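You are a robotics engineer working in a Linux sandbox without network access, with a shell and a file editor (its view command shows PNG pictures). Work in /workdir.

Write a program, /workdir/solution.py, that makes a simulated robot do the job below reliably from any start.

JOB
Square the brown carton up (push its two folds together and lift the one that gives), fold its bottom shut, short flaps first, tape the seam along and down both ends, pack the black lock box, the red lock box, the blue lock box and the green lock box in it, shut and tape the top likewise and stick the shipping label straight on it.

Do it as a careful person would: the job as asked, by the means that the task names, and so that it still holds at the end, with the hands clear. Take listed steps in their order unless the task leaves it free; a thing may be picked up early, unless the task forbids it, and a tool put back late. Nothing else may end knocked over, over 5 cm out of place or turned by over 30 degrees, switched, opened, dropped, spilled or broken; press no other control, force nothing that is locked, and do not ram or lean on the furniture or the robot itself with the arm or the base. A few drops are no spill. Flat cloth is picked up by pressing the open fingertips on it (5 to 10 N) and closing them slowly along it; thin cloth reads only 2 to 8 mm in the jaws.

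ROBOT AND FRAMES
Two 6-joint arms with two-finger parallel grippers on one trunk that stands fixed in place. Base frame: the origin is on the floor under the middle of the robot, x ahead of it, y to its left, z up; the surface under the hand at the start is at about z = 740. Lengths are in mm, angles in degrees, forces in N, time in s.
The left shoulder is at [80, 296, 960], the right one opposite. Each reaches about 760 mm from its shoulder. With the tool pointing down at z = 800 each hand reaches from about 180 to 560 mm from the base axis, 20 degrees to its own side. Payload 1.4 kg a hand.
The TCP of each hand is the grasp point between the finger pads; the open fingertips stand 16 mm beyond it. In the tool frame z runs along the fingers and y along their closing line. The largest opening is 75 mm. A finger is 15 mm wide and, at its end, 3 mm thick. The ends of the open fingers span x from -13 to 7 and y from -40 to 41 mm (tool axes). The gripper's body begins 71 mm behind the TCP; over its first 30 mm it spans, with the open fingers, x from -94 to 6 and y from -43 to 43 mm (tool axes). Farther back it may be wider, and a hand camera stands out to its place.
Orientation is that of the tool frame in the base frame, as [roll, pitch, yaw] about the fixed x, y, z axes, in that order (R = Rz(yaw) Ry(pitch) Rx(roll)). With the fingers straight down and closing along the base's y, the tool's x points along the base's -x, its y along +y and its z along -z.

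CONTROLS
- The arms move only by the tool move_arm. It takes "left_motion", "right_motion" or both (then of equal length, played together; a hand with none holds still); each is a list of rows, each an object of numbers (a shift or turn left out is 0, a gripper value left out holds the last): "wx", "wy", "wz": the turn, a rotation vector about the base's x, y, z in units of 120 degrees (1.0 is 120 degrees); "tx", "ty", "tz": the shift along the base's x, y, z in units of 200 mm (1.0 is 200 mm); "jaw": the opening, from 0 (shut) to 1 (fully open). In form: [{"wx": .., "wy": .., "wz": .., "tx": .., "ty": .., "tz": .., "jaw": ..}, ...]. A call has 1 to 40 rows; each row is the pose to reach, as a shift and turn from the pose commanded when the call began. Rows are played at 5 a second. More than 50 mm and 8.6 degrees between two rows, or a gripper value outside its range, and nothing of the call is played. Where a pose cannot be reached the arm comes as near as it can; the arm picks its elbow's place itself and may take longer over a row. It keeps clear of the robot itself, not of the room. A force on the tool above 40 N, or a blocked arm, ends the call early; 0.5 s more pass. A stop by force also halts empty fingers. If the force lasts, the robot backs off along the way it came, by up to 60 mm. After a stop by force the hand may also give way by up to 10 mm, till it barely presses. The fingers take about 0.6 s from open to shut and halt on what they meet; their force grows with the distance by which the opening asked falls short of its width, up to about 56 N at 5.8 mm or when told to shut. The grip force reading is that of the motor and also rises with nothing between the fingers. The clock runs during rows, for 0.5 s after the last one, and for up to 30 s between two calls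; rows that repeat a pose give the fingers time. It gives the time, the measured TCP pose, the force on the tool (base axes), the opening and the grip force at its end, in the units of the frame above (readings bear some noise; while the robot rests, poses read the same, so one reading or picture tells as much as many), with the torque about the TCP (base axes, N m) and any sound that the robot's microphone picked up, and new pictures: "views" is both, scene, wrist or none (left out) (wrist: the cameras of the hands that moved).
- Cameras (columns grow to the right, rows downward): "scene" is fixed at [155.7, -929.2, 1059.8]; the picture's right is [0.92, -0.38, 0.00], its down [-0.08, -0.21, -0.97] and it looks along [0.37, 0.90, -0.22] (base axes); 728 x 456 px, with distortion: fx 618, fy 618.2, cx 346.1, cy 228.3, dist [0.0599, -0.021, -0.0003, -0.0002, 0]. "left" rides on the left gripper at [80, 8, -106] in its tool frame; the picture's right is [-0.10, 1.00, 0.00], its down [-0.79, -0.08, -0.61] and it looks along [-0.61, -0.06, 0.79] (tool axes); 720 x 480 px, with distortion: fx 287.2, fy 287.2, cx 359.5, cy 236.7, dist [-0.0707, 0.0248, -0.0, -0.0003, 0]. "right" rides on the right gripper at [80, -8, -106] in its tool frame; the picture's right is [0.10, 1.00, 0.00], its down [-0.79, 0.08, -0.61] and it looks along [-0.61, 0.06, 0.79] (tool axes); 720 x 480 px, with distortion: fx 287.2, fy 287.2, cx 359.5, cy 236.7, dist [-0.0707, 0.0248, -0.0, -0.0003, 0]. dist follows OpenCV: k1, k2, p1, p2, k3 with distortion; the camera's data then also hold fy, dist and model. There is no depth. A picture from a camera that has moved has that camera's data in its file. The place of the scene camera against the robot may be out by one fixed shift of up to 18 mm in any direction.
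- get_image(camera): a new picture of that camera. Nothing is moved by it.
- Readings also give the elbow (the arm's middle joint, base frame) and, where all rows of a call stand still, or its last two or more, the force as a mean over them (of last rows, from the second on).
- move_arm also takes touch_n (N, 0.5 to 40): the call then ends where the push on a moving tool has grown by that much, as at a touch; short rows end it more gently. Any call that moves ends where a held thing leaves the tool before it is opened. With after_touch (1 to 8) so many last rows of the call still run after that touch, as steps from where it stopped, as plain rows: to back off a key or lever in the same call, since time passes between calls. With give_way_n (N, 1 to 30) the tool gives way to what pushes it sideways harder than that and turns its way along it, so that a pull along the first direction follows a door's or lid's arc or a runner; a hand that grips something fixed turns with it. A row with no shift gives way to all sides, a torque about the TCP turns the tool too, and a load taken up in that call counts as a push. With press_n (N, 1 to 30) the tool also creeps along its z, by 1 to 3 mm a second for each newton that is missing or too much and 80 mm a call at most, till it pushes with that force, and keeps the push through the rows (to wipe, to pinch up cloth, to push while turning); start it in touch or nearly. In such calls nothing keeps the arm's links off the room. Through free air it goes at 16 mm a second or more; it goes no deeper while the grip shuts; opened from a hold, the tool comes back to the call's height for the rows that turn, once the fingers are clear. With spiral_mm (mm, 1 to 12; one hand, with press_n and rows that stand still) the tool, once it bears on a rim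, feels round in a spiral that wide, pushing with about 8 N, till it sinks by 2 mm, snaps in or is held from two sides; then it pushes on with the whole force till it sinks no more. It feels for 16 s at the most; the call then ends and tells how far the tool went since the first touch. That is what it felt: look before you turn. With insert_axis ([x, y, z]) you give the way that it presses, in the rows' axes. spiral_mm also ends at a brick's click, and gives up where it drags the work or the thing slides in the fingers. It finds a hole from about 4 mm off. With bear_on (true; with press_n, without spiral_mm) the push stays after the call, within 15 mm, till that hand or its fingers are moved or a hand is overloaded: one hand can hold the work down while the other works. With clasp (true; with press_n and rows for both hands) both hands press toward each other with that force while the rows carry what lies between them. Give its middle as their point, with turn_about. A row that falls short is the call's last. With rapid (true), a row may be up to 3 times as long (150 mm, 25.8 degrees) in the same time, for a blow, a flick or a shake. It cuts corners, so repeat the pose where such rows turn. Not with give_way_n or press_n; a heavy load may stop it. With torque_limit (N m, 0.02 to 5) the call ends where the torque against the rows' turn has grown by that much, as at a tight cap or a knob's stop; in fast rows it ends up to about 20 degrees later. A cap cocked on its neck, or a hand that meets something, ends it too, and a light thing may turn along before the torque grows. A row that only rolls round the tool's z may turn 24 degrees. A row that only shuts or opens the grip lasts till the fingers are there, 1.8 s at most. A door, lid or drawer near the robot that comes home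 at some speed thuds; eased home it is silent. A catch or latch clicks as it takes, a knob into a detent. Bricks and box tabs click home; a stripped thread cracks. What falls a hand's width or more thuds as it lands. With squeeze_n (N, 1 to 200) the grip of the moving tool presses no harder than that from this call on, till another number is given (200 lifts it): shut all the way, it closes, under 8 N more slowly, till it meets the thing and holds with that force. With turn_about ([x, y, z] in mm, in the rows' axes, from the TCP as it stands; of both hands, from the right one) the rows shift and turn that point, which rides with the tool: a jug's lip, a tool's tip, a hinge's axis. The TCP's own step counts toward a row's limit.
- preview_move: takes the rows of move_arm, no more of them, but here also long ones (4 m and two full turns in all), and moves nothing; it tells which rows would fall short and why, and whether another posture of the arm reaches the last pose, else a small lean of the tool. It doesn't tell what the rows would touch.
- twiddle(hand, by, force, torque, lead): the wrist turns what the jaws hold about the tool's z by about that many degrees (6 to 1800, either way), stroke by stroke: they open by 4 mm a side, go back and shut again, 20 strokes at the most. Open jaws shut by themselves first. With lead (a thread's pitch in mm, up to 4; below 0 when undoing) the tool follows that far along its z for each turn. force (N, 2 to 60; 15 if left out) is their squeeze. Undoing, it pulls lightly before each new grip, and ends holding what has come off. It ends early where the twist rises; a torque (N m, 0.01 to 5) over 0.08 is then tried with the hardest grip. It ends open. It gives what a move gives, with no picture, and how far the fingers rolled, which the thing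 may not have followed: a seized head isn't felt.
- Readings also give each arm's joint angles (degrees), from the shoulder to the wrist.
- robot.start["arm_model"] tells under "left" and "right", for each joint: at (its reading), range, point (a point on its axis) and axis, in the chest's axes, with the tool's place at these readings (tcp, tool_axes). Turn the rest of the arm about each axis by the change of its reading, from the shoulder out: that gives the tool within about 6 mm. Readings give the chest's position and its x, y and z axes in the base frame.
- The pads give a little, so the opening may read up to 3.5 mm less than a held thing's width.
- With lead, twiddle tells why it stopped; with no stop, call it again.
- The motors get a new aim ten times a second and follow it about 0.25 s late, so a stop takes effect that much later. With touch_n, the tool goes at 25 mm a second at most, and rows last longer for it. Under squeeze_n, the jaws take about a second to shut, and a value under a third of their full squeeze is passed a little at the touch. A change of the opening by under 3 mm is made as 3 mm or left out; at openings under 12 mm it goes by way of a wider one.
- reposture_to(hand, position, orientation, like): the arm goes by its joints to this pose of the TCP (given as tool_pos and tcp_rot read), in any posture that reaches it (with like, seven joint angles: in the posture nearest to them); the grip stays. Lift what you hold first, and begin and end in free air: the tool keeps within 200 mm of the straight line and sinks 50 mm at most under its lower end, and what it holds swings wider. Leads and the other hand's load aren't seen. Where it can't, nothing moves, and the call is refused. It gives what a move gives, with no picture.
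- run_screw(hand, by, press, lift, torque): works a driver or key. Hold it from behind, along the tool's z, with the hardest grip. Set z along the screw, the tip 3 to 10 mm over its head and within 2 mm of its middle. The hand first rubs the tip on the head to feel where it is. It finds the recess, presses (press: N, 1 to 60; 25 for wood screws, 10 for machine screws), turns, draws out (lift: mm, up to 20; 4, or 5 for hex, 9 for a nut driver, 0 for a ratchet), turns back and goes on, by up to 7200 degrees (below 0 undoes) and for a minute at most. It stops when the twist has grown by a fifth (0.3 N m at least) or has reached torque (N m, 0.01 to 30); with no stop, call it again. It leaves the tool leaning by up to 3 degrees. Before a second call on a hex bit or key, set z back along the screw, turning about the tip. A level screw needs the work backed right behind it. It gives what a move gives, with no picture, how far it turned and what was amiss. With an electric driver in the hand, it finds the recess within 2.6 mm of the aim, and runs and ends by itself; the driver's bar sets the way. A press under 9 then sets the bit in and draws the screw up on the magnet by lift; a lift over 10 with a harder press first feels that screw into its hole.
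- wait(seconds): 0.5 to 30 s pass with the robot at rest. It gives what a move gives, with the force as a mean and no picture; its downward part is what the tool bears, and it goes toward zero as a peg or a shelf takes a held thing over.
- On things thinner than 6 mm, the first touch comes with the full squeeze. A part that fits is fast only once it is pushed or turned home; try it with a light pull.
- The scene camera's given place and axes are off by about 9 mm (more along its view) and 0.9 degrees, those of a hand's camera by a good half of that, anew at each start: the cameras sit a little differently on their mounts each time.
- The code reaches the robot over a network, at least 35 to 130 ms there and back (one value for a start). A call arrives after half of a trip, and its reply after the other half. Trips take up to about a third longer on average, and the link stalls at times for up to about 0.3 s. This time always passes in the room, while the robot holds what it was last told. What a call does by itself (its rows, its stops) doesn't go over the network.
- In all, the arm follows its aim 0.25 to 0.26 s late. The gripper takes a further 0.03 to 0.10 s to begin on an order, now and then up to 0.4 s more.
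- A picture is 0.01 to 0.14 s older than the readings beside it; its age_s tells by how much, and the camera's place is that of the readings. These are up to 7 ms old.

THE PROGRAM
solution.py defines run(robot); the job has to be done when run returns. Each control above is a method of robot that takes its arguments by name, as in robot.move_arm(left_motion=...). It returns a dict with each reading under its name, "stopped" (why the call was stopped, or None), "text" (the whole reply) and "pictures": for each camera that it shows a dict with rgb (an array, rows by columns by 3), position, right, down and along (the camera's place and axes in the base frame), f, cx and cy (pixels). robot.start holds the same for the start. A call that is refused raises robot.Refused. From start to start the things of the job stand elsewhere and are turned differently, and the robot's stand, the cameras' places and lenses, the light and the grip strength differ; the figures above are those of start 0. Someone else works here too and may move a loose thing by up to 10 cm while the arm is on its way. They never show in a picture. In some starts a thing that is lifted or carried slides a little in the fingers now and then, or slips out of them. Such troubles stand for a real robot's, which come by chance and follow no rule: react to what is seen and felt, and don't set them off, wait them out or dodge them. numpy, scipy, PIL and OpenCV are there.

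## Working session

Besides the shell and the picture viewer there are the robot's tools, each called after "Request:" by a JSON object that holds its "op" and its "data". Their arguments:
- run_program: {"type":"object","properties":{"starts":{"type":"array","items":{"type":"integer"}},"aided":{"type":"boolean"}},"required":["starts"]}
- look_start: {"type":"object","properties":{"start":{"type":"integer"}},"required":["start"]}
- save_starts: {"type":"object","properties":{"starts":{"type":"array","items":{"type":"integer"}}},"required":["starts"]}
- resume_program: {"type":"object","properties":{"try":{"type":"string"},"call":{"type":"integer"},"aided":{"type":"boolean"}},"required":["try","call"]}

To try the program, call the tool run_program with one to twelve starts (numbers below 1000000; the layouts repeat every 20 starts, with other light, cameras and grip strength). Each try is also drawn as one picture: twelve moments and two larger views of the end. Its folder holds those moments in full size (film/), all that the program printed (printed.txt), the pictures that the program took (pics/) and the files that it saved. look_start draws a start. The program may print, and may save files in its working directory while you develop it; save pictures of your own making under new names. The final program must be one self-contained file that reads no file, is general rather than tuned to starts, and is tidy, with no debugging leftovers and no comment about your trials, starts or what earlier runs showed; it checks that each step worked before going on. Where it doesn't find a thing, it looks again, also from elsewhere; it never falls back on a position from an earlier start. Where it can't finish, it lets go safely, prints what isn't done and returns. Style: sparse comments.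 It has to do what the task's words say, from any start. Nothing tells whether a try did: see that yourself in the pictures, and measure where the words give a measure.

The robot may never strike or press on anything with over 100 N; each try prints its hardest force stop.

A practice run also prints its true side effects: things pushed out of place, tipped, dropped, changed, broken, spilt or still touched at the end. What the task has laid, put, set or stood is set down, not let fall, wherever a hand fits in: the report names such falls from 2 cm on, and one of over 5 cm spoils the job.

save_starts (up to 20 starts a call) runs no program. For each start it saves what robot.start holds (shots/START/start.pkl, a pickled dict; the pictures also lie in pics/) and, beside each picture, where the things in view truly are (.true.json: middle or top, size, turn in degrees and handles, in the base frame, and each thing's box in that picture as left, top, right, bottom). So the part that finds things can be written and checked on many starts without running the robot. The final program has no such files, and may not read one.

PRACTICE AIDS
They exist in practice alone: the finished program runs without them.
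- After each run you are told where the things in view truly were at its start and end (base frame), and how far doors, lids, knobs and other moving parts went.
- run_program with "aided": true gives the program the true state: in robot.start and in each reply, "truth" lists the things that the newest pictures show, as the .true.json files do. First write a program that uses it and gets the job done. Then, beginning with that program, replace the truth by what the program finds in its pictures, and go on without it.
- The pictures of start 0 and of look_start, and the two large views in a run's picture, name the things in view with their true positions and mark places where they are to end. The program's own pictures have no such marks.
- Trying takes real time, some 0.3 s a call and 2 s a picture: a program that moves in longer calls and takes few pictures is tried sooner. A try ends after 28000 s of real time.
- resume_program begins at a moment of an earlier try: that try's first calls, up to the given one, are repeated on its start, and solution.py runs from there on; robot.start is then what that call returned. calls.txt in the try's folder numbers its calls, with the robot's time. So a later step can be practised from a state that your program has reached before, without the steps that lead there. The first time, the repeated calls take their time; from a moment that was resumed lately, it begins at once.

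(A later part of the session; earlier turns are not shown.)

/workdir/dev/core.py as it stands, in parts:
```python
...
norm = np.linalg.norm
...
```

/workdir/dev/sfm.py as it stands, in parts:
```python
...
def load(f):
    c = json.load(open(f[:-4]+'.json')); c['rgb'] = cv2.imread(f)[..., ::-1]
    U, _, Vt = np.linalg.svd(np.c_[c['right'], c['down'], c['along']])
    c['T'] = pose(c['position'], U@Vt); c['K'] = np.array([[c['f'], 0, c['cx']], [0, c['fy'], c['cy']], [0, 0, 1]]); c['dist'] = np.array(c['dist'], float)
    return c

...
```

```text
truly, at the start (base frame, mm): brown carton middle [326.0, -115.0, 742.0], turned -80.0 degrees; black lock box middle [311.0, 66.0, 758.0], turned 10.0 degrees; brown carton inside top [287.0, -121.0, 818.0], turned -80.0 degrees; red lock box middle [326.0, 274.0, 758.0], turned 41.0 degrees; blue lock box middle [462.0, 65.0, 758.0], turned -7.0 degrees; green lock box middle [477.0, 172.0, 758.0], turned -21.0 degrees; shipping label middle [651.0, 146.0, 815.0], turned -67.0 degrees; brown carton left wall middle [320.0, -80.0, 748.0], turned to 2.0 degrees (shut 90.0, open 0.0); brown carton left bottom flap middle [241.0, -94.0, 748.0], turned to 0.0 degrees (shut 90.0, open 0.0); brown carton left top flap middle [399.0, -66.0, 748.0], turned to 0.0 degrees (shut 90.0, open 0.0); brown carton front bottom flap middle [243.0, -129.0, 742.0], turned to 0.0 degrees (shut 90.0, open 0.0); brown carton front top flap middle [408.0, -100.0, 742.0], turned to 0.0 degrees (shut 90.0, open 0.0); brown carton back wall middle [351.0, -262.0, 751.0], turned to 178.0 degrees (shut 90.0, open 0.0); brown carton back bottom flap middle [269.0, -277.0, 751.0], turned to 0.0 degrees (shut 90.0, open 0.0); brown carton back top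 flap middle [434.0, -248.0, 751.0], turned to 0.0 degrees (shut 90.0, open 0.0); brown carton right wall middle [357.0, -297.0, 744.0], turned to 2.0 degrees (shut 90.0, open 0.0)
truly, at the end (base frame, mm): brown carton middle [463.0, -90.0, 787.0], turned -51.0 degrees; shipping label middle [387.0, -167.0, 835.0], turned -141.0 degrees; brown carton back top flap middle [374.0, -163.0, 833.0], turned to 90.2 degrees (shut 90.0, open 0.0); brown carton back wall middle [344.0, -187.0, 787.0], turned to 90.4 degrees (shut 90.0, open 0.0); brown carton right top flap middle [450.0, -196.0, 829.0], turned to 89.9 degrees (shut 90.0, open 0.0); brown carton left top flap middle [357.0, -81.0, 829.0], turned to 89.9 degrees (shut 90.0, open 0.0); brown carton right wall middle [474.0, -226.0, 787.0], turned to 89.6 degrees (shut 90.0, open 0.0); brown carton back bottom flap middle [374.0, -163.0, 742.0], turned to 90.0 degrees (shut 90.0, open 0.0); brown carton front top flap middle [433.0, -114.0, 833.0], turned to 90.2 degrees (shut 90.0, open 0.0); brown carton left wall middle [333.0, -52.0, 787.0], turned to 89.6 degrees (shut 90.0, open 0.0); blue tape gun middle [463.0, -518.0, 769.0], turned 1.0 degrees
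truly, parts that move: brown carton left wall turns from 90 (shut) to 0 (open) degrees: 2 at the start, 2 to 90.5 on the way, 89.6 at the end; brown carton left bottom flap turns from 90 (shut) to 0 (open) degrees: 0 at the start, 0 to 121.5 on the way, 89.7 at the end; brown carton left top flap turns from 90 (shut) to 0 (open) degrees: 0 at the start, 0 to 120.3 on the way, 89.9 at the end; brown carton front bottom flap turns from 90 (shut) to 0 (open) degrees: 0 at the start, 0 to 90.3 on the way, 90 at the end; brown carton front top flap turns from 90 (shut) to 0 (open) degrees: 0 at the start, -15.9 to 90.3 on the way, 90.2 at the end; brown carton back wall turns from 90 (shut) to 0 (open) degrees: 178 at the start, 45.8 to 178 on the way, 90.4 at the end; brown carton back bottom flap turns from 90 (shut) to 0 (open) degrees: 0 at the start, -14.4 to 90.3 on the way, 90 at the end; brown carton back top flap turns from 90 (shut) to 0 (open) degrees: 0 at the start, -0.2 to 90.3 on the way, 90.2 at the end

start 335: the program ran to its end; ended at 1556 s after 665 calls; force stops 0; side effects: none; picture: runs/105_start335/film.png
truly, at the start (base frame, mm): brown carton middle [423.0, -126.0, 742.0], turned -96.0 degrees; black lock box middle [404.0, 83.0, 758.0], turned 138.0 degrees; brown carton inside top [384.0, -122.0, 818.0], turned -96.0 degrees; red lock box middle [397.0, 272.0, 758.0], turned -144.0 degrees; blue lock box middle [534.0, 112.0, 758.0], turned 136.0 degrees; green lock box middle [583.0, 235.0, 758.0], turned -87.0 degrees; shipping label middle [669.0, 205.0, 815.0], turned -83.0 degrees; brown carton left bottom flap middle [347.0, -82.0, 748.0], turned to 0.0 degrees (shut 90.0, open 0.0); brown carton front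 bottom flap middle [340.0, -117.0, 742.0], turned to 0.0 degrees (shut 90.0, open 0.0); brown carton left wall middle [427.0, -91.0, 748.0], turned to 2.0 degrees (shut 90.0, open 0.0); brown carton back bottom flap middle [324.0, -266.0, 751.0], turned to 0.0 degrees (shut 90.0, open 0.0); brown carton left top flap middle [506.0, -100.0, 748.0], turned to 0.0 degrees (shut 90.0, open 0.0); brown carton right bottom flap middle [324.0, -301.0, 744.0], turned to -0.0 degrees (shut 90.0, open 0.0); brown carton back wall middle [407.0, -275.0, 751.0], turned to 178.0 degrees (shut 90.0, open 0.0); brown carton front top flap middle [506.0, -135.0, 742.0], turned to 0.0 degrees (shut 90.0, open 0.0); brown carton right wall middle [403.0, -310.0, 744.0], turned to 2.0 degrees (shut 90.0, open 0.0)
truly, at the end (base frame, mm): brown carton middle [492.0, -90.0, 787.0], turned -50.0 degrees; shipping label middle [414.0, -166.0, 835.0], turned -140.0 degrees; brown carton back wall middle [375.0, -190.0, 787.0], turned to 90.7 degrees (shut 90.0, open 0.0); brown carton back top flap middle [404.0, -166.0, 833.0], turned to 90.2 degrees (shut 90.0, open 0.0); brown carton right top flap middle [480.0, -197.0, 829.0], turned to 89.9 degrees (shut 90.0, open 0.0); brown carton left top flap middle [386.0, -83.0, 829.0], turned to 89.9 degrees (shut 90.0, open 0.0); brown carton back bottom flap middle [404.0, -166.0, 742.0], turned to 90.0 degrees (shut 90.0, open 0.0); brown carton front top flap middle [462.0, -115.0, 833.0], turned to 90.2 degrees (shut 90.0, open 0.0); brown carton right wall middle [505.0, -226.0, 787.0], turned to 89.3 degrees (shut 90.0, open 0.0); brown carton left wall middle [361.0, -55.0, 787.0], turned to 89.3 degrees (shut 90.0, open 0.0);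 blue tape gun middle [522.0, -541.0, 769.0], turned 14.0 degrees
truly, parts that move: brown carton left bottom flap turns from 90 (shut) to 0 (open) degrees: 0 at the start, 0 to 119.8 on the way, 89.7 at the end; brown carton front bottom flap turns from 90 (shut) to 0 (open) degrees: 0 at the start, -2.6 to 90.3 on the way, 90 at the end; brown carton left wall turns from 90 (shut) to 0 (open) degrees: 2 at the start, 2 to 134.7 on the way, 89.3 at the end; brown carton back bottom flap turns from 90 (shut) to 0 (open) degrees: 0 at the start, -13.8 to 90.3 on the way, 90 at the end; brown carton left top flap turns from 90 (shut) to 0 (open) degrees: 0 at the start, 0 to 118.8 on the way, 89.9 at the end; brown carton right bottom flap turns from 90 (shut) to 0 (open) degrees: -0 at the start, -0 to 122.4 on the way, 89.7 at the end; brown carton back wall turns from 90 (shut) to 0 (open) degrees: 178 at the start, 45.3 to 178 on the way, 90.7 at the end; brown carton front top flap turns from 90 (shut) to 0 (open) degrees: 0 at the start, -16.3 to 90.3 on the way, 90.2 at the end
Trouble with packing the boxes: the green box cannot be packed
Trouble with packing the boxes: the green box cannot be packed
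Trouble with packing the boxes: the green box cannot be packed
Trouble with packing the boxes: the green box cannot be packed

start 336: the program ran to its end; ended at 1035 s after 469 calls; force stops 0; side effects: none; picture: runs/105_start336/film.png
truly, at the start (base frame, mm): brown carton middle [283.0, -119.0, 742.0], turned -82.0 degrees; black lock box middle [450.0, 105.0, 758.0], turned -17.0 degrees; brown carton inside top [244.0, -125.0, 818.0], turned -82.0 degrees; red lock box middle [338.0, 258.0, 758.0], turned 2.0 degrees; blue lock box middle [576.0, -11.0, 758.0], turned -156.0 degrees; green lock box middle [289.0, 87.0, 758.0], turned -9.0 degrees; shipping label middle [461.0, 264.0, 815.0], turned -117.0 degrees; brown carton left top flap middle [358.0, -74.0, 748.0], turned to 0.0 degrees (shut 90.0, open 0.0); brown carton left wall middle [279.0, -85.0, 748.0], turned to 2.0 degrees (shut 90.0, open 0.0); brown carton front top flap middle [366.0, -108.0, 742.0], turned to 0.0 degrees (shut 90.0, open 0.0); label feeder middle [484.0, 253.0, 777.0], turned -117.0 degrees; brown carton left bottom flap middle [199.0, -95.0, 748.0], turned to 0.0 degrees (shut 90.0, open 0.0); brown carton front bottom flap middle [200.0, -131.0, 742.0], turned to 0.0 degrees (shut 90.0, open 0.0); brown carton back top flap middle [386.0, -257.0, 751.0], turned to 0.0 degrees (shut 90.0, open 0.0); brown carton back wall middle [303.0, -268.0, 751.0], turned to 178.0 degrees (shut 90.0, open 0.0); brown carton back bottom flap middle [220.0, -279.0, 751.0], turned to 0.0 degrees (shut 90.0, open 0.0)
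truly, at the end (base frame, mm): brown carton middle [481.0, -101.0, 787.0], turned -51.0 degrees; shipping label middle [404.0, -174.0, 835.0], turned -140.0 degrees; brown carton back top flap middle [392.0, -174.0, 833.0], turned to 90.2 degrees (shut 90.0, open 0.0); brown carton back wall middle [362.0, -198.0, 787.0], turned to 90.4 degrees (shut 90.0, open 0.0); blue tape gun middle [378.0, -460.0, 769.0], turned 15.0 degrees; brown carton right top flap middle [468.0, -207.0, 829.0], turned to 89.9 degrees (shut 90.0, open 0.0); brown carton left top flap middle [375.0, -92.0, 829.0], turned to 89.9 degrees (shut 90.0, open 0.0); brown carton back bottom flap middle [392.0, -174.0, 742.0], turned to 90.0 degrees (shut 90.0, open 0.0); brown carton front top flap middle [451.0, -125.0, 833.0], turned to 90.2 degrees (shut 90.0, open 0.0); brown carton right wall middle [492.0, -236.0, 787.0], turned to 89.6 degrees (shut 90.0, open 0.0); label feeder middle [484.0, 253.0, 777.0], turned -117.0 degrees; brown carton left wall middle [351.0, -63.0, 787.0], turned to 89.6 degrees (shut 90.0, open 0.0)
truly, parts that move: brown carton left top flap turns from 90 (shut) to 0 (open) degrees: 0 at the start, 0 to 118.1 on the way, 89.9 at the end; brown carton left wall turns from 90 (shut) to 0 (open) degrees: 2 at the start, 2 to 134.9 on the way, 89.6 at the end; brown carton front top flap turns from 90 (shut) to 0 (open) degrees: 0 at the start, -16 to 90.3 on the way, 90.2 at the end; brown carton left bottom flap turns from 90 (shut) to 0 (open) degrees: 0 at the start, 0 to 118.4 on the way, 89.7 at the end; brown carton front bottom flap turns from 90 (shut) to 0 (open) degrees: 0 at the start, -5.2 to 90.3 on the way, 90 at the end; brown carton back top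 flap turns from 90 (shut) to 0 (open) degrees: 0 at the start, -1 to 90.3 on the way, 90.2 at the end; brown carton back wall turns from 90 (shut) to 0 (open) degrees: 178 at the start, 45.1 to 178 on the way, 90.4 at the end; brown carton back bottom flap turns from 90 (shut) to 0 (open) degrees: 0 at the start, -15.5 to 90.3 on the way, 90 at the end

start 337: the program ran to its end; ended at 1115 s after 486 calls; force stops 0; side effects: none; picture: runs/105_start337/film.png
truly, at the start (base frame, mm): brown carton middle [409.0, -91.0, 742.0], turned -93.0 degrees; black lock box middle [443.0, 103.0, 758.0], turned 25.0 degrees; brown carton inside top [370.0, -89.0, 818.0], turned -93.0 degrees; red lock box middle [301.0, 187.0, 758.0], turned 164.0 degrees; blue lock box middle [656.0, -24.0, 758.0], turned -93.0 degrees; green lock box middle [470.0, 205.0, 758.0], turned -12.0 degrees; shipping label middle [640.0, 121.0, 815.0], turned -82.0 degrees; brown carton left bottom flap middle [331.0, -52.0, 748.0], turned to 0.0 degrees (shut 90.0, open 0.0); brown carton front bottom flap middle [325.0, -87.0, 742.0], turned to 0.0 degrees (shut 90.0, open 0.0); brown carton left wall middle [411.0, -56.0, 748.0], turned to 2.0 degrees (shut 90.0, open 0.0); brown carton back bottom flap middle [317.0, -236.0, 751.0], turned to 0.0 degrees (shut 90.0, open 0.0); brown carton back wall middle [401.0, -241.0, 751.0], turned to 178.0 degrees (shut 90.0, open 0.0); brown carton left top flap middle [491.0, -61.0, 748.0], turned to 0.0 degrees (shut 90.0, open 0.0); brown carton front top flap middle [493.0, -96.0, 742.0], turned to 0.0 degrees (shut 90.0, open 0.0); brown carton right bottom flap middle [319.0, -272.0, 744.0], turned to -0.0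 degrees (shut 90.0, open 0.0); brown carton right wall middle [399.0, -276.0, 744.0], turned to 2.0 degrees (shut 90.0, open 0.0)
truly, at the end (base frame, mm): brown carton middle [477.0, -98.0, 787.0], turned -52.0 degrees; shipping label middle [400.0, -173.0, 835.0], turned -141.0 degrees; brown carton back top flap middle [387.0, -171.0, 833.0], turned to 90.2 degrees (shut 90.0, open 0.0); brown carton back wall middle [357.0, -195.0, 787.0], turned to 90.4 degrees (shut 90.0, open 0.0); brown carton right top flap middle [463.0, -204.0, 829.0], turned to 89.9 degrees (shut 90.0, open 0.0); brown carton left top flap middle [371.0, -89.0, 829.0], turned to 89.9 degrees (shut 90.0, open 0.0); brown carton back bottom flap middle [387.0, -171.0, 742.0], turned to 90.0 degrees (shut 90.0, open 0.0); brown carton right wall middle [487.0, -234.0, 787.0], turned to 89.6 degrees (shut 90.0, open 0.0); brown carton front top flap middle [447.0, -122.0, 833.0], turned to 90.2 degrees (shut 90.0, open 0.0); brown carton left wall middle [347.0, -59.0, 787.0], turned to 89.6 degrees (shut 90.0, open 0.0); blue tape gun middle [479.0, -462.0, 769.0], turned 4.0 degrees
truly, parts that move: brown carton left bottom flap turns from 90 (shut) to 0 (open) degrees: 0 at the start, 0 to 121.6 on the way, 89.7 at the end; brown carton front bottom flap turns from 90 (shut) to 0 (open) degrees: 0 at the start, -2.2 to 90.3 on the way, 90 at the end; brown carton left wall turns from 90 (shut) to 0 (open) degrees: 2 at the start, 2 to 132.9 on the way, 89.6 at the end; brown carton back bottom flap turns from 90 (shut) to 0 (open) degrees: 0 at the start, -14.5 to 90.3 on the way, 90 at the end; brown carton back wall turns from 90 (shut) to 0 (open) degrees: 178 at the start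, 47.1 to 178 on the way, 90.4 at the end; brown carton left top flap turns from 90 (shut) to 0 (open) degrees: 0 at the start, 0 to 119.6 on the way, 89.9 at the end; brown carton front top flap turns from 90 (shut) to 0 (open) degrees: 0 at the start, -14.6 to 90.3 on the way, 90.2 at the end; brown carton right bottom flap turns from 90 (shut) to 0 (open) degrees: -0 at the start, -0 to 122.1 on the way, 89.7 at the end

start 338: the program ran to its end; ended at 1071 s after 481 calls; force stops 0; side effects: none; picture: runs/105_start338/film.png
truly, at the start (base frame, mm): brown carton middle [480.0, -115.0, 742.0], turned -90.0 degrees; black lock box middle [571.0, 267.0, 758.0], turned -100.0 degrees; brown carton inside top [440.0, -115.0, 818.0], turned -90.0 degrees; red lock box middle [352.0, 182.0, 758.0], turned 88.0 degrees; blue lock box middle [446.0, 82.0, 758.0], turned -179.0 degrees; green lock box middle [540.0, 168.0, 758.0], turned -9.0 degrees; shipping label middle [675.0, 130.0, 815.0], turned -90.0 degrees; brown carton left bottom flap middle [400.0, -80.0, 748.0], turned to 0.0 degrees (shut 90.0, open 0.0); brown carton front bottom flap middle [396.0, -115.0, 742.0], turned to 0.0 degrees (shut 90.0, open 0.0); brown carton left wall middle [480.0, -80.0, 748.0], turned to 2.0 degrees (shut 90.0, open 0.0); brown carton back bottom flap middle [396.0, -265.0, 751.0], turned to 0.0 degrees (shut 90.0, open 0.0); brown carton right bottom flap middle [400.0, -300.0, 744.0], turned to -0.0 degrees (shut 90.0, open 0.0); brown carton back wall middle [480.0, -265.0, 751.0], turned to 178.0 degrees (shut 90.0, open 0.0); brown carton left top flap middle [560.0, -80.0, 748.0], turned to 0.0 degrees (shut 90.0, open 0.0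); brown carton front top flap middle [564.0, -115.0, 742.0], turned to 0.0 degrees (shut 90.0, open 0.0); brown carton right wall middle [480.0, -300.0, 744.0], turned to 2.0 degrees (shut 90.0, open 0.0)
truly, at the end (base frame, mm): brown carton middle [496.0, -96.0, 787.0], turned -52.0 degrees; shipping label middle [418.0, -171.0, 835.0], turned -141.0 degrees; brown carton back top flap middle [406.0, -168.0, 833.0], turned to 90.2 degrees (shut 90.0, open 0.0); brown carton back wall middle [376.0, -192.0, 787.0], turned to 90.4 degrees (shut 90.0, open 0.0); brown carton right top flap middle [482.0, -202.0, 829.0], turned to 89.9 degrees (shut 90.0, open 0.0); brown carton left top flap middle [390.0, -86.0, 829.0], turned to 89.9 degrees (shut 90.0, open 0.0); brown carton back bottom flap middle [406.0, -168.0, 742.0], turned to 90.0 degrees (shut 90.0, open 0.0); brown carton front top flap middle [466.0, -119.0, 833.0], turned to 90.2 degrees (shut 90.0, open 0.0); brown carton right wall middle [506.0, -231.0, 787.0], turned to 89.6 degrees (shut 90.0, open 0.0); brown carton left wall middle [366.0, -56.0, 787.0], turned to 89.6 degrees (shut 90.0, open 0.0); blue tape gun middle [564.0, -499.0, 769.0], turned 10.0 degrees
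truly, parts that move: brown carton left bottom flap turns from 90 (shut) to 0 (open) degrees: 0 at the start, 0 to 119 on the way, 89.7 at the end; brown carton front bottom flap turns from 90 (shut) to 0 (open) degrees: 0 at the start, -2.4 to 90.3 on the way, 90 at the end; brown carton left wall turns from 90 (shut) to 0 (open) degrees: 2 at the start, 2 to 135 on the way, 89.6 at the end; brown carton back bottom flap turns from 90 (shut) to 0 (open) degrees: 0 at the start, -14 to 90.3 on the way, 90 at the end; brown carton right bottom flap turns from 90 (shut) to 0 (open) degrees: -0 at the start, -0 to 119.5 on the way, 89.7 at the end; brown carton back wall turns from 90 (shut) to 0 (open) degrees: 178 at the start, 45 to 178 on the way, 90.4 at the end; brown carton left top flap turns from 90 (shut) to 0 (open) degrees: 0 at the start, 0 to 118 on the way, 89.9 at the end; brown carton front top flap turns from 90 (shut) to 0 (open) degrees: 0 at the start, -15.8 to 90.3 on the way, 90.2 at the end

start 340: the program ran to its end; ended at 1192 s after 549 calls; force stops 0; side effects: none; picture: runs/105_start340/film.png
truly, at the start (base frame, mm): brown carton middle [415.0, -91.0, 742.0], turned -110.0 degrees; black lock box middle [336.0, 121.0, 758.0], turned -149.0 degrees; brown carton inside top [378.0, -78.0, 818.0], turned -110.0 degrees; red lock box middle [314.0, 288.0, 758.0], turned 158.0 degrees; blue lock box middle [522.0, 112.0, 758.0], turned 165.0 degrees; green lock box middle [478.0, 234.0, 758.0], turned -9.0 degrees; shipping label middle [679.0, 115.0, 815.0], turned -83.0 degrees; brown carton left bottom flap middle [352.0, -31.0, 748.0], turned to 0.0 degrees (shut 90.0, open 0.0); brown carton front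 bottom flap middle [336.0, -63.0, 742.0], turned to 0.0 degrees (shut 90.0, open 0.0); brown carton back bottom flap middle [286.0, -204.0, 751.0], turned to 0.0 degrees (shut 90.0, open 0.0); brown carton left wall middle [427.0, -58.0, 748.0], turned to 2.0 degrees (shut 90.0, open 0.0); brown carton right bottom flap middle [278.0, -239.0, 744.0], turned to -0.0 degrees (shut 90.0, open 0.0); brown carton back wall middle [365.0, -232.0, 751.0], turned to 178.0 degrees (shut 90.0, open 0.0); brown carton right wall middle [353.0, -266.0, 744.0], turned to 2.0 degrees (shut 90.0, open 0.0); brown carton left top flap middle [502.0, -85.0, 748.0], turned to 0.0 degrees (shut 90.0, open 0.0); brown carton front top flap middle [494.0, -120.0, 742.0], turned to 0.0 degrees (shut 90.0, open 0.0)
truly, at the end (base frame, mm): brown carton middle [471.0, -91.0, 787.0], turned -49.0 degrees; shipping label middle [396.0, -173.0, 835.0], turned -138.0 degrees; brown carton back top flap middle [385.0, -168.0, 833.0], turned to 90.2 degrees (shut 90.0, open 0.0); brown carton back wall middle [356.0, -193.0, 787.0], turned to 91.1 degrees (shut 90.0, open 0.0); brown carton right top flap middle [461.0, -198.0, 829.0], turned to 89.9 degrees (shut 90.0, open 0.0); brown carton left top flap middle [366.0, -86.0, 829.0], turned to 89.9 degrees (shut 90.0, open 0.0); brown carton back bottom flap middle [385.0, -168.0, 742.0], turned to 90.0 degrees (shut 90.0, open 0.0); brown carton front top flap middle [442.0, -116.0, 833.0], turned to 90.2 degrees (shut 90.0, open 0.0); brown carton right wall middle [486.0, -227.0, 787.0], turned to 88.9 degrees (shut 90.0, open 0.0); blue tape gun middle [455.0, -415.0, 769.0], turned 14.0 degrees; brown carton left wall middle [340.0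, -57.0, 787.0], turned to 88.9 degrees (shut 90.0, open 0.0)
truly, parts that move: brown carton left bottom flap turns from 90 (shut) to 0 (open) degrees: 0 at the start, 0 to 121.2 on the way, 89.7 at the end; brown carton front bottom flap turns from 90 (shut) to 0 (open) degrees: 0 at the start, -3.9 to 90.3 on the way, 90 at the end; brown carton back bottom flap turns from 90 (shut) to 0 (open) degrees: 0 at the start, -12.3 to 90.3 on the way, 90 at the end; brown carton left wall turns from 90 (shut) to 0 (open) degrees: 2 at the start, 2 to 135 on the way, 88.9 at the end; brown carton right bottom flap turns from 90 (shut) to 0 (open) degrees: -0 at the start, -1 to 120.9 on the way, 89.7 at the end; brown carton back wall turns from 90 (shut) to 0 (open) degrees: 178 at the start, 45 to 178 on the way, 91.1 at the end; brown carton right wall turns from 90 (shut) to 0 (open) degrees: 2 at the start, 2 to 135 on the way, 88.9 at the end; brown carton left top flap turns from 90 (shut) to 0 (open) degrees: 0 at the start, 0 to 121.1 on the way, 89.9 at the end

start 342: the program ran to its end; ended at 1104 s after 483 calls; force stops 0; side effects: none; picture: runs/105_start342/film.png
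truly, at the start (base frame, mm): brown carton middle [384.0, -91.0, 742.0], turned -90.0 degrees; black lock box middle [368.0, 74.0, 758.0], turned 164.0 degrees; brown carton inside top [344.0, -91.0, 818.0], turned -90.0 degrees; red lock box middle [311.0, 221.0, 758.0], turned -41.0 degrees; blue lock box middle [620.0, -31.0, 758.0], turned -16.0 degrees; green lock box middle [453.0, 223.0, 758.0], turned 52.0 degrees; shipping label middle [625.0, 130.0, 815.0], turned -90.0 degrees; brown carton left bottom flap middle [304.0, -56.0, 748.0], turned to 0.0 degrees (shut 90.0, open 0.0); brown carton front bottom flap middle [300.0, -91.0, 742.0], turned to 0.0 degrees (shut 90.0, open 0.0); brown carton left wall middle [384.0, -56.0, 748.0], turned to 2.0 degrees (shut 90.0, open 0.0); brown carton back bottom flap middle [300.0, -241.0, 751.0], turned to 0.0 degrees (shut 90.0, open 0.0); brown carton back wall middle [384.0, -241.0, 751.0], turned to 178.0 degrees (shut 90.0, open 0.0); brown carton left top flap middle [464.0, -56.0, 748.0], turned to 0.0 degrees (shut 90.0, open 0.0); brown carton right bottom flap middle [304.0, -276.0, 744.0], turned to -0.0 degrees (shut 90.0, open 0.0); brown carton front top flap middle [468.0, -91.0, 742.0], turned to 0.0 degrees (shut 90.0, open 0.0); brown carton right wall middle [383.0, -276.0, 744.0], turned to 2.0 degrees (shut 90.0, open 0.0)
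truly, at the end (base frame, mm): brown carton middle [482.0, -88.0, 787.0], turned -50.0 degrees; shipping label middle [407.0, -163.0, 835.0], turned -140.0 degrees; brown carton back top flap middle [394.0, -163.0, 833.0], turned to 90.2 degrees (shut 90.0, open 0.0); brown carton back wall middle [365.0, -188.0, 787.0], turned to 90.5 degrees (shut 90.0, open 0.0); brown carton right top flap middle [470.0, -195.0, 829.0], turned to 89.9 degrees (shut 90.0, open 0.0); brown carton left top flap middle [376.0, -81.0, 829.0], turned to 89.9 degrees (shut 90.0, open 0.0); brown carton back bottom flap middle [394.0, -163.0, 742.0], turned to 90.0 degrees (shut 90.0, open 0.0); brown carton front top flap middle [452.0, -113.0, 833.0], turned to 90.2 degrees (shut 90.0, open 0.0); brown carton right wall middle [495.0, -224.0, 787.0], turned to 89.5 degrees (shut 90.0, open 0.0); brown carton left wall middle [351.0, -52.0, 787.0], turned to 89.5 degrees (shut 90.0, open 0.0); blue tape gun middle [516.0, -495.0, 769.0], turned 10.0 degrees
truly, parts that move: brown carton left bottom flap turns from 90 (shut) to 0 (open) degrees: 0 at the start, 0 to 120.9 on the way, 89.7 at the end; brown carton front bottom flap turns from 90 (shut) to 0 (open) degrees: 0 at the start, 0 to 90.3 on the way, 90 at the end; brown carton left wall turns from 90 (shut) to 0 (open) degrees: 2 at the start, 2 to 90.6 on the way, 89.5 at the end; brown carton back bottom flap turns from 90 (shut) to 0 (open) degrees: 0 at the start, -15 to 90.3 on the way, 90 at the end; brown carton back wall turns from 90 (shut) to 0 (open) degrees: 178 at the start, 45.7 to 178 on the way, 90.5 at the end; brown carton left top flap turns from 90 (shut) to 0 (open) degrees: 0 at the start, 0 to 118.6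 on the way, 89.9 at the end; brown carton right bottom flap turns from 90 (shut) to 0 (open) degrees: -0 at the start, -0 to 121.9 on the way, 89.7 at the end; brown carton front top flap turns from 90 (shut) to 0 (open) degrees: 0 at the start, -16.2 to 90.3 on the way, 90.2 at the end

start 348: the program ran to its end; ended at 1617 s after 715 calls; force stops 0; side effects: none; picture: runs/105_start348/film.png
truly, at the start (base frame, mm): brown carton middle [354.0, -147.0, 742.0], turned -62.0 degrees; black lock box middle [311.0, 46.0, 758.0], turned -171.0 degrees; brown carton inside top [319.0, -166.0, 818.0], turned -62.0 degrees; red lock box middle [310.0, 198.0, 758.0], turned 73.0 degrees; blue lock box middle [492.0, 44.0, 758.0], turned -3.0 degrees; green lock box middle [535.0, 201.0, 758.0], turned 133.0 degrees; shipping label middle [624.0, 54.0, 815.0], turned -89.0 degrees; brown carton left wall middle [337.0, -116.0, 748.0], turned to 2.0 degrees (shut 90.0, open 0.0); brown carton left bottom flap middle [267.0, -154.0, 748.0], turned to 0.0 degrees (shut 90.0, open 0.0); brown carton left top flap middle [407.0, -78.0, 748.0], turned to 0.0 degrees (shut 90.0, open 0.0); brown carton front bottom flap middle [280.0, -187.0, 742.0], turned to 0.0 degrees (shut 90.0, open 0.0); brown carton front top flap middle [428.0, -107.0, 742.0], turned to 0.0 degrees (shut 90.0, open 0.0); brown carton back wall middle [425.0, -279.0, 751.0], turned to 178.0 degrees (shut 90.0, open 0.0); brown carton back bottom flap middle [351.0, -319.0, 751.0], turned to 0.0 degrees (shut 90.0, open 0.0); brown carton back top flap middle [499.0, -239.0, 751.0], turned to 0.0 degrees (shut 90.0, open 0.0); brown carton right wall middle [442.0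, -310.0, 744.0], turned to 2.0 degrees (shut 90.0, open 0.0)
truly, at the end (base frame, mm): brown carton middle [461.0, -74.0, 787.0], turned -50.0 degrees; shipping label middle [383.0, -147.0, 835.0], turned -140.0 degrees; brown carton back top flap middle [372.0, -148.0, 833.0], turned to 90.2 degrees (shut 90.0, open 0.0); brown carton back wall middle [343.0, -173.0, 787.0], turned to 90.3 degrees (shut 90.0, open 0.0); brown carton right top flap middle [449.0, -180.0, 829.0], turned to 89.9 degrees (shut 90.0, open 0.0); brown carton left top flap middle [355.0, -66.0, 829.0], turned to 89.9 degrees (shut 90.0, open 0.0); brown carton right wall middle [473.0, -209.0, 787.0], turned to 89.7 degrees (shut 90.0, open 0.0); brown carton back bottom flap middle [372.0, -148.0, 742.0], turned to 90.0 degrees (shut 90.0, open 0.0); brown carton front top flap middle [432.0, -98.0, 833.0], turned to 90.2 degrees (shut 90.0, open 0.0); brown carton left wall middle [331.0, -37.0, 787.0], turned to 89.7 degrees (shut 90.0, open 0.0); blue tape gun middle [442.0, -551.0, 769.0], turned 4.0 degrees
truly, parts that move: brown carton left wall turns from 90 (shut) to 0 (open) degrees: 2 at the start, 2 to 133.1 on the way, 89.7 at the end; brown carton left bottom flap turns from 90 (shut) to 0 (open) degrees: 0 at the start, 0 to 120 on the way, 89.7 at the end; brown carton left top flap turns from 90 (shut) to 0 (open) degrees: 0 at the start, 0 to 113.1 on the way, 89.9 at the end; brown carton front bottom flap turns from 90 (shut) to 0 (open) degrees: 0 at the start, -0.1 to 90.3 on the way, 90 at the end; brown carton front top flap turns from 90 (shut) to 0 (open) degrees: 0 at the start, -15.8 to 90.3 on the way, 90.2 at the end; brown carton back wall turns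 from 90 (shut) to 0 (open) degrees: 178 at the start, 45 to 178 on the way, 90.3 at the end; brown carton back bottom flap turns from 90 (shut) to 0 (open) degrees: 0 at the start, -14 to 90.3 on the way, 90 at the end; brown carton back top flap turns from 90 (shut) to 0 (open) degrees: 0 at the start, -16.4 to 90.4 on the way, 90.2 at the end
Trouble with squaring the carton up: the carton cannot be squared up
Trouble with packing the boxes: stopped in row 6 (right hand): the held thing left the tool; the commanded pose is now the measured one

start 352: the program ran to its end; ended at 1133 s after 510 calls; force stops 0; side effects: none; picture: runs/105_start352/film.png
truly, at the start (base frame, mm): brown carton middle [413.0, -37.0, 742.0], turned -66.0 degrees; black lock box middle [361.0, 239.0, 758.0], turned 33.0 degrees; brown carton inside top [377.0, -53.0, 818.0], turned -66.0 degrees; red lock box middle [391.0, 420.0, 758.0], turned 7.0 degrees; blue lock box middle [494.0, 169.0, 758.0], turned 152.0 degrees; green lock box middle [568.0, 338.0, 758.0], turned -69.0 degrees; shipping label middle [673.0, 209.0, 815.0], turned -86.0 degrees; brown carton left bottom flap middle [326.0, -37.0, 748.0], turned to 0.0 degrees (shut 90.0, open 0.0); brown carton front bottom flap middle [336.0, -70.0, 742.0], turned to 0.0 degrees (shut 90.0, open 0.0); brown carton left wall middle [399.0, -5.0, 748.0], turned to 2.0 degrees (shut 90.0, open 0.0); brown carton back bottom flap middle [396.0, -208.0, 751.0], turned to 0.0 degrees (shut 90.0, open 0.0); brown carton left top flap middle [472.0, 27.0, 748.0], turned to 0.0 degrees (shut 90.0, open 0.0); brown carton front top flap middle [490.0, -3.0, 742.0], turned to 0.0 degrees (shut 90.0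, open 0.0); brown carton back wall middle [473.0, -174.0, 751.0], turned to 178.0 degrees (shut 90.0, open 0.0); brown carton back top flap middle [550.0, -141.0, 751.0], turned to 0.0 degrees (shut 90.0, open 0.0)
truly, at the end (base frame, mm): brown carton middle [479.0, -93.0, 787.0], turned -50.0 degrees; shipping label middle [404.0, -168.0, 835.0], turned -138.0 degrees; brown carton back top flap middle [391.0, -169.0, 833.0], turned to 90.2 degrees (shut 90.0, open 0.0); brown carton back wall middle [362.0, -194.0, 787.0], turned to 90.4 degrees (shut 90.0, open 0.0); brown carton right top flap middle [468.0, -199.0, 829.0], turned to 89.9 degrees (shut 90.0, open 0.0); brown carton left top flap middle [373.0, -87.0, 829.0], turned to 89.9 degrees (shut 90.0, open 0.0); brown carton back bottom flap middle [391.0, -169.0, 742.0], turned to 90.0 degrees (shut 90.0, open 0.0); brown carton front top flap middle [450.0, -118.0, 833.0], turned to 90.2 degrees (shut 90.0, open 0.0); brown carton right wall middle [493.0, -229.0, 787.0], turned to 89.6 degrees (shut 90.0, open 0.0); brown carton left wall middle [348.0, -58.0, 787.0], turned to 89.6 degrees (shut 90.0, open 0.0); blue tape gun middle [484.0, -412.0, 769.0], turned -10.0 degrees
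truly, parts that move: brown carton left bottom flap turns from 90 (shut) to 0 (open) degrees: 0 at the start, 0 to 119.1 on the way, 89.7 at the end; brown carton front bottom flap turns from 90 (shut) to 0 (open) degrees: 0 at the start, 0 to 90.3 on the way, 90 at the end; brown carton left wall turns from 90 (shut) to 0 (open) degrees: 2 at the start, 2 to 91.9 on the way, 89.6 at the end; brown carton back bottom flap turns from 90 (shut) to 0 (open) degrees: 0 at the start, -15.7 to 90.3 on the way, 90 at the end; brown carton left top flap turns from 90 (shut) to 0 (open) degrees: 0 at the start, 0 to 119.5 on the way, 89.9 at the end; brown carton front top flap turns from 90 (shut) to 0 (open) degrees: 0 at the start, -15.9 to 90.3 on the way, 90.2 at the end; brown carton back wall turns from 90 (shut) to 0 (open) degrees: 178 at the start, 45 to 178 on the way, 90.4 at the end; brown carton back top flap turns from 90 (shut) to 0 (open) degrees: 0 at the start, -0.9 to 90.3 on the way, 90.2 at the end
```

```bash
cd /workdir && cat dev/verify.py dev/inside.py | cut -c1-200; python3 dev/verify.py 105 327:421,-138,-51 329:419,-141.5,-49 333:401.5,-102,-50 334:403.5,-138.5,-51 335:433,-140.5,-50 336:421.5,-149.5,-51 && cp v/m.png v/m105a.png; python3 dev/verify.py 105 337:417,-146.5,-52 338:436,-143.5,-52 340:413.5,-142,-49 342:423,-138,-50 348:402,-123,-50 352:420.5,-143.5,-50 && cp v/m.png v/m105b.png; python3 dev/inside.py 105 327:421,-138 329:419,-141.5 333:401.5,-102 334:403.5,-138.5 335:433,-140.5 336:421.5,-149.5 337:417,-146.5 338:436,-143.5 340:413.5,-142 342:423,-138 348:402,-123 352:420.5,-143.5 && cp v/m.png v/m105c.png
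```

```text
# verify.py run start:x,y,yaw ...  views of both end walls at the end of clean runs, and of the inside before closing
import sys, glob, json, cv2, numpy as np
run=sys.argv[1]; rows=[]
def proj(c,P):
    d=P-np.array(c['position']); v=np.stack([d@np.array(c[k]) for k in ('right','down','along')],-1)
    x=v[...,:2]/v[...,2:]; r=(x**2).sum(-1,keepdims=True); k=c.get('dist',[0,0])
    return x*(1+k[0]*r+k[1]*r*r)*c['f']+[c['cx'],c['cy']], v[...,2]
num=lambda f:int(f.split('/')[-1].split('_')[0])
for a in sys.argv[2:]:
    s,p=a.split(':'); x,y,yaw=map(float,p.split(',')); t=np.radians(yaw)
    ex=np.array([np.cos(t),np.sin(t),0]); ey=np.array([-np.sin(t),np.cos(t),0]); ez=np.array([0,0,1.]); C=np.array([x,y,787.])
    fs=sorted(glob.glob(f'runs/{run}_start{s}/pics/*_[lr]*.json'),key=num); last=num(fs[-1]); tiles=[]; cams={f:json.load(open(f)) for f in fs}
    for name,o,n in (('far',C+111.5*ey,ey),('near',C-111.5*ey,-ey),('in',C,ez)):
        best=(-9,None)
        for f,c in cams.items():
            d=np.array(c['position'])-o; px,z=proj(c,o)
            if not (40<px[0]<680 and 50<px[1]<330 and z>0): continue
            if name=='in':
                if not (last-230<num(f)<last-120 and d@n/np.linalg.norm(d)>.93): continue
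                sc=num(f)
            else:
                if num(f)<last-105: continue
                sc=(d@n)/np.linalg.norm(d)
            if sc>best[0]: best=(sc,f,px,np.linalg.norm(d))
        if best[1] is None: tiles.append(np.zeros((160,230,3),np.uint8)); continue
        k=115/(287*(105 if name!='in' else 150)/best[3])
        im=cv2.warpAffine(cv2.imread(best[1][:-4]+'png'),np.array([[k,0,115-k*best[2][0]],[0,k,80-k*(best[2][1]-12)]]),(230,160),flags=cv2.INTER_CUBIC)
        cv2.putText(im,f"{s} {name} {best[1].split('/')[-1][:-5]}",(2,11),0,.4,(0,255,255),1); tiles.append(im)
    rows.append(np.hstack(tiles))
rows+=[0*rows[0]]*(len(rows)%2)
cv2.imwrite('v/m.png',np.vstack([np.hstack(rows[i:i+2]) for i in range(0,len(rows),2)]))
# inside.py run start:x,y ...  the last look into the carton of clean runs
import sys, glob, json, cv2, numpy as np
num=lambda f:int(f.split('/')[-1].split('_')[0]); tiles=[]
for a in sys.argv[2:]:
    s,p=a.split(':'); x,y=map(float,p.split(',')[:2]); fs=sorted(glob.glob(f'runs/{sys.argv[1]}_start{s}/pics/*_right.json'),key=num); best=None
    for f in fs:
        c=json.load(open(f)); d=np.array(c['position'])-[x,y,780]
        if num(fs[-1])*.45<num(f)<num(fs[-1])-120 and d[2]/np.linalg.norm(d)>.9 and np.linalg.norm(d)<300:
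            im=cv2.imread(f[:-4]+'png'); h=cv2.cvtColor(im[:300,200:520],cv2.COLOR_BGR2HSV); sat=(h[...,1]>130)&(h[...,2]>35)
            sc=min((sat&(abs(h[...,0].astype(int)-m)<14)).sum() for m in (72,108))
            if best is None or sc>best[0]: best=sc,f,im
    im=best[2][0:320,185:535].copy(); im=(255*(im/255.)**.7).astype(np.uint8); cv2.putText(im,f"{s} {num(best[1])}",(2,14),0,.5,(0,255,255),1); tiles.append(im)
tiles+=[0*tiles[0]]*(-len(tiles)%4)
cv2.imwrite('v/m.png',np.vstack([np.hstack(tiles[i:i+4]) for i in range(0,len(tiles),4)]))
```

View /workdir/v/m105a.png

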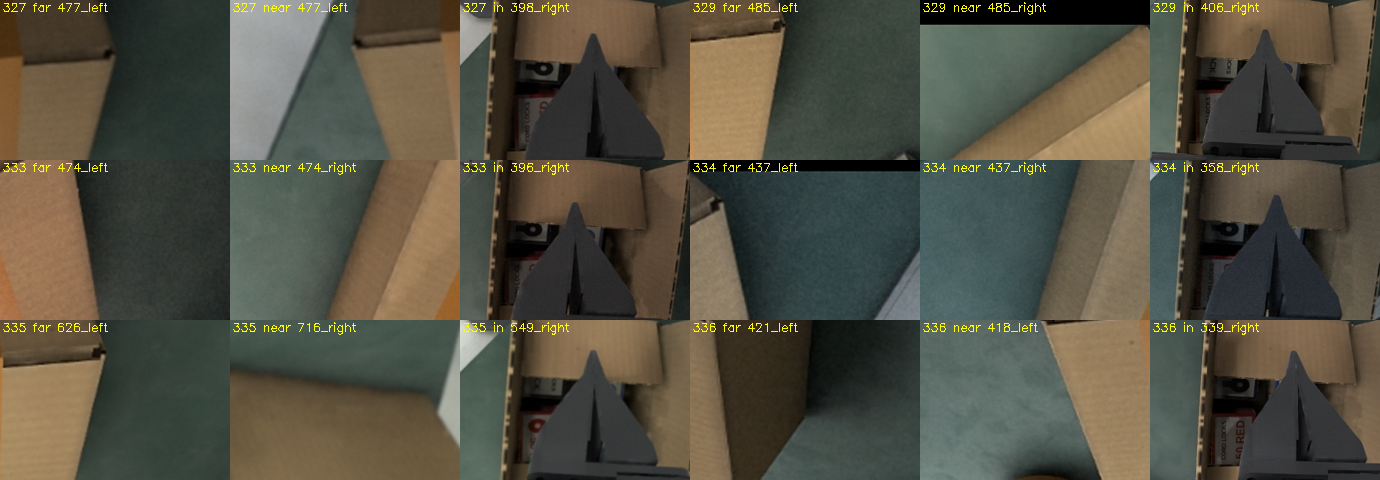

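View /workdir/v/m105b.png

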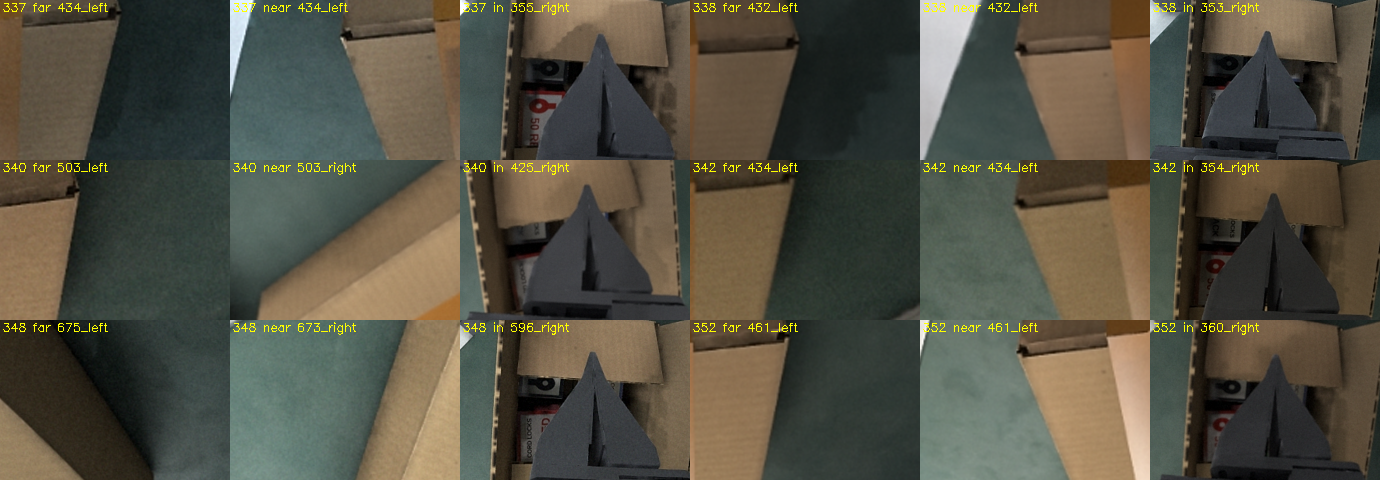

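View /workdir/v/m105c.png

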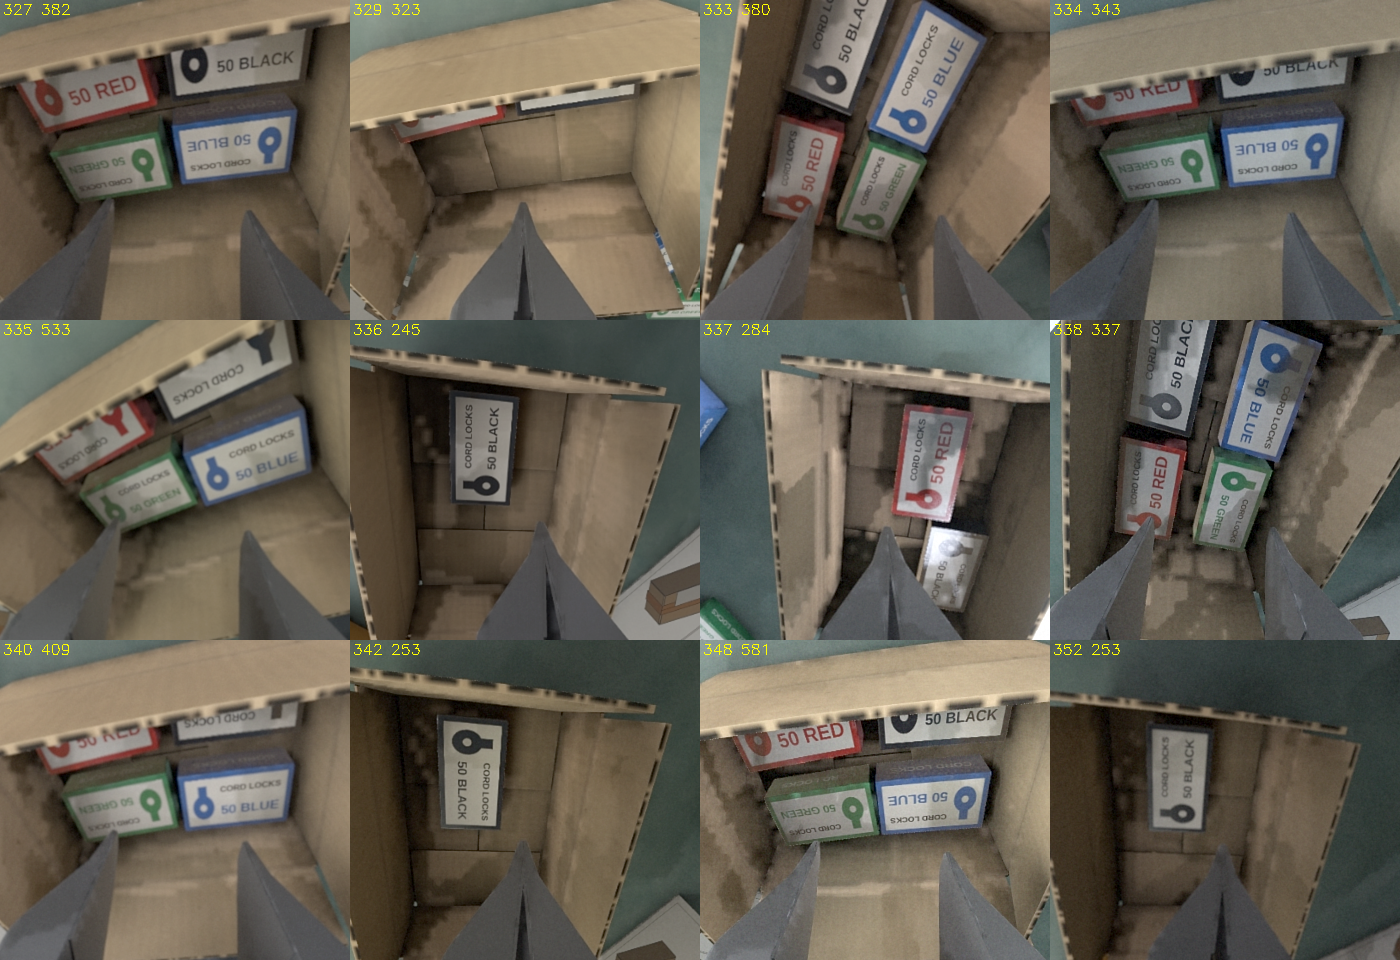

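```bash
cd /workdir && python3 dev/verify.py 105 327:421,-138,39 329:419,-141.5,41 333:401.5,-102,40 334:403.5,-138.5,39 335:433,-140.5,40 336:421.5,-149.5,39 337:417,-146.5,38 338:436,-143.5,38 340:413.5,-142,41 342:423,-138,40 348:402,-123,40 352:420.5,-143.5,40 && cp v/m.png v/m105a.png
cat > /tmp/in2.py <<'E'
import glob, json, cv2, numpy as np
num=lambda f:int(f.split('/')[-1].split('_')[0]); tiles=[]
for s,x,y,n in ((329,419,-141.5,406),(336,421.5,-149.5,339),(337,417,-146.5,355),(342,423,-138,354),(352,420.5,-143.5,360)):
    fs=sorted(glob.glob(f'runs/105_start{s}/pics/*_right.json'),key=num); best=None
    for f in fs:
        c=json.load(open(f)); d=np.array(c['position'])-[x,y,780]
        if num(f)<n-13 and d[2]/np.linalg.norm(d)>.88 and np.linalg.norm(d)<320: best=f
    im=cv2.imread(best[:-4]+'png')[0:320,185:535]; im=(255*(im/255.)**.7).astype(np.uint8); cv2.putText(im,f"{s} {num(best)}",(2,14),0,.5,(0,255,255),1); tiles.append(cv2.resize(im,None,fx=.8,fy=.8))
cv2.imwrite('v/m105c.png',np.hstack(tiles))
E
python3 /tmp/in2.py; ls runs/105_start327/film
```

```text
00_0s.png
01_47s.png
02_97s.png
03_139s.png
04_204s.png
05_301s.png
06_374s.png
07_521s.png
08_728s.png
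09_947s.png
10_1057s.png
11_1175s.png
```

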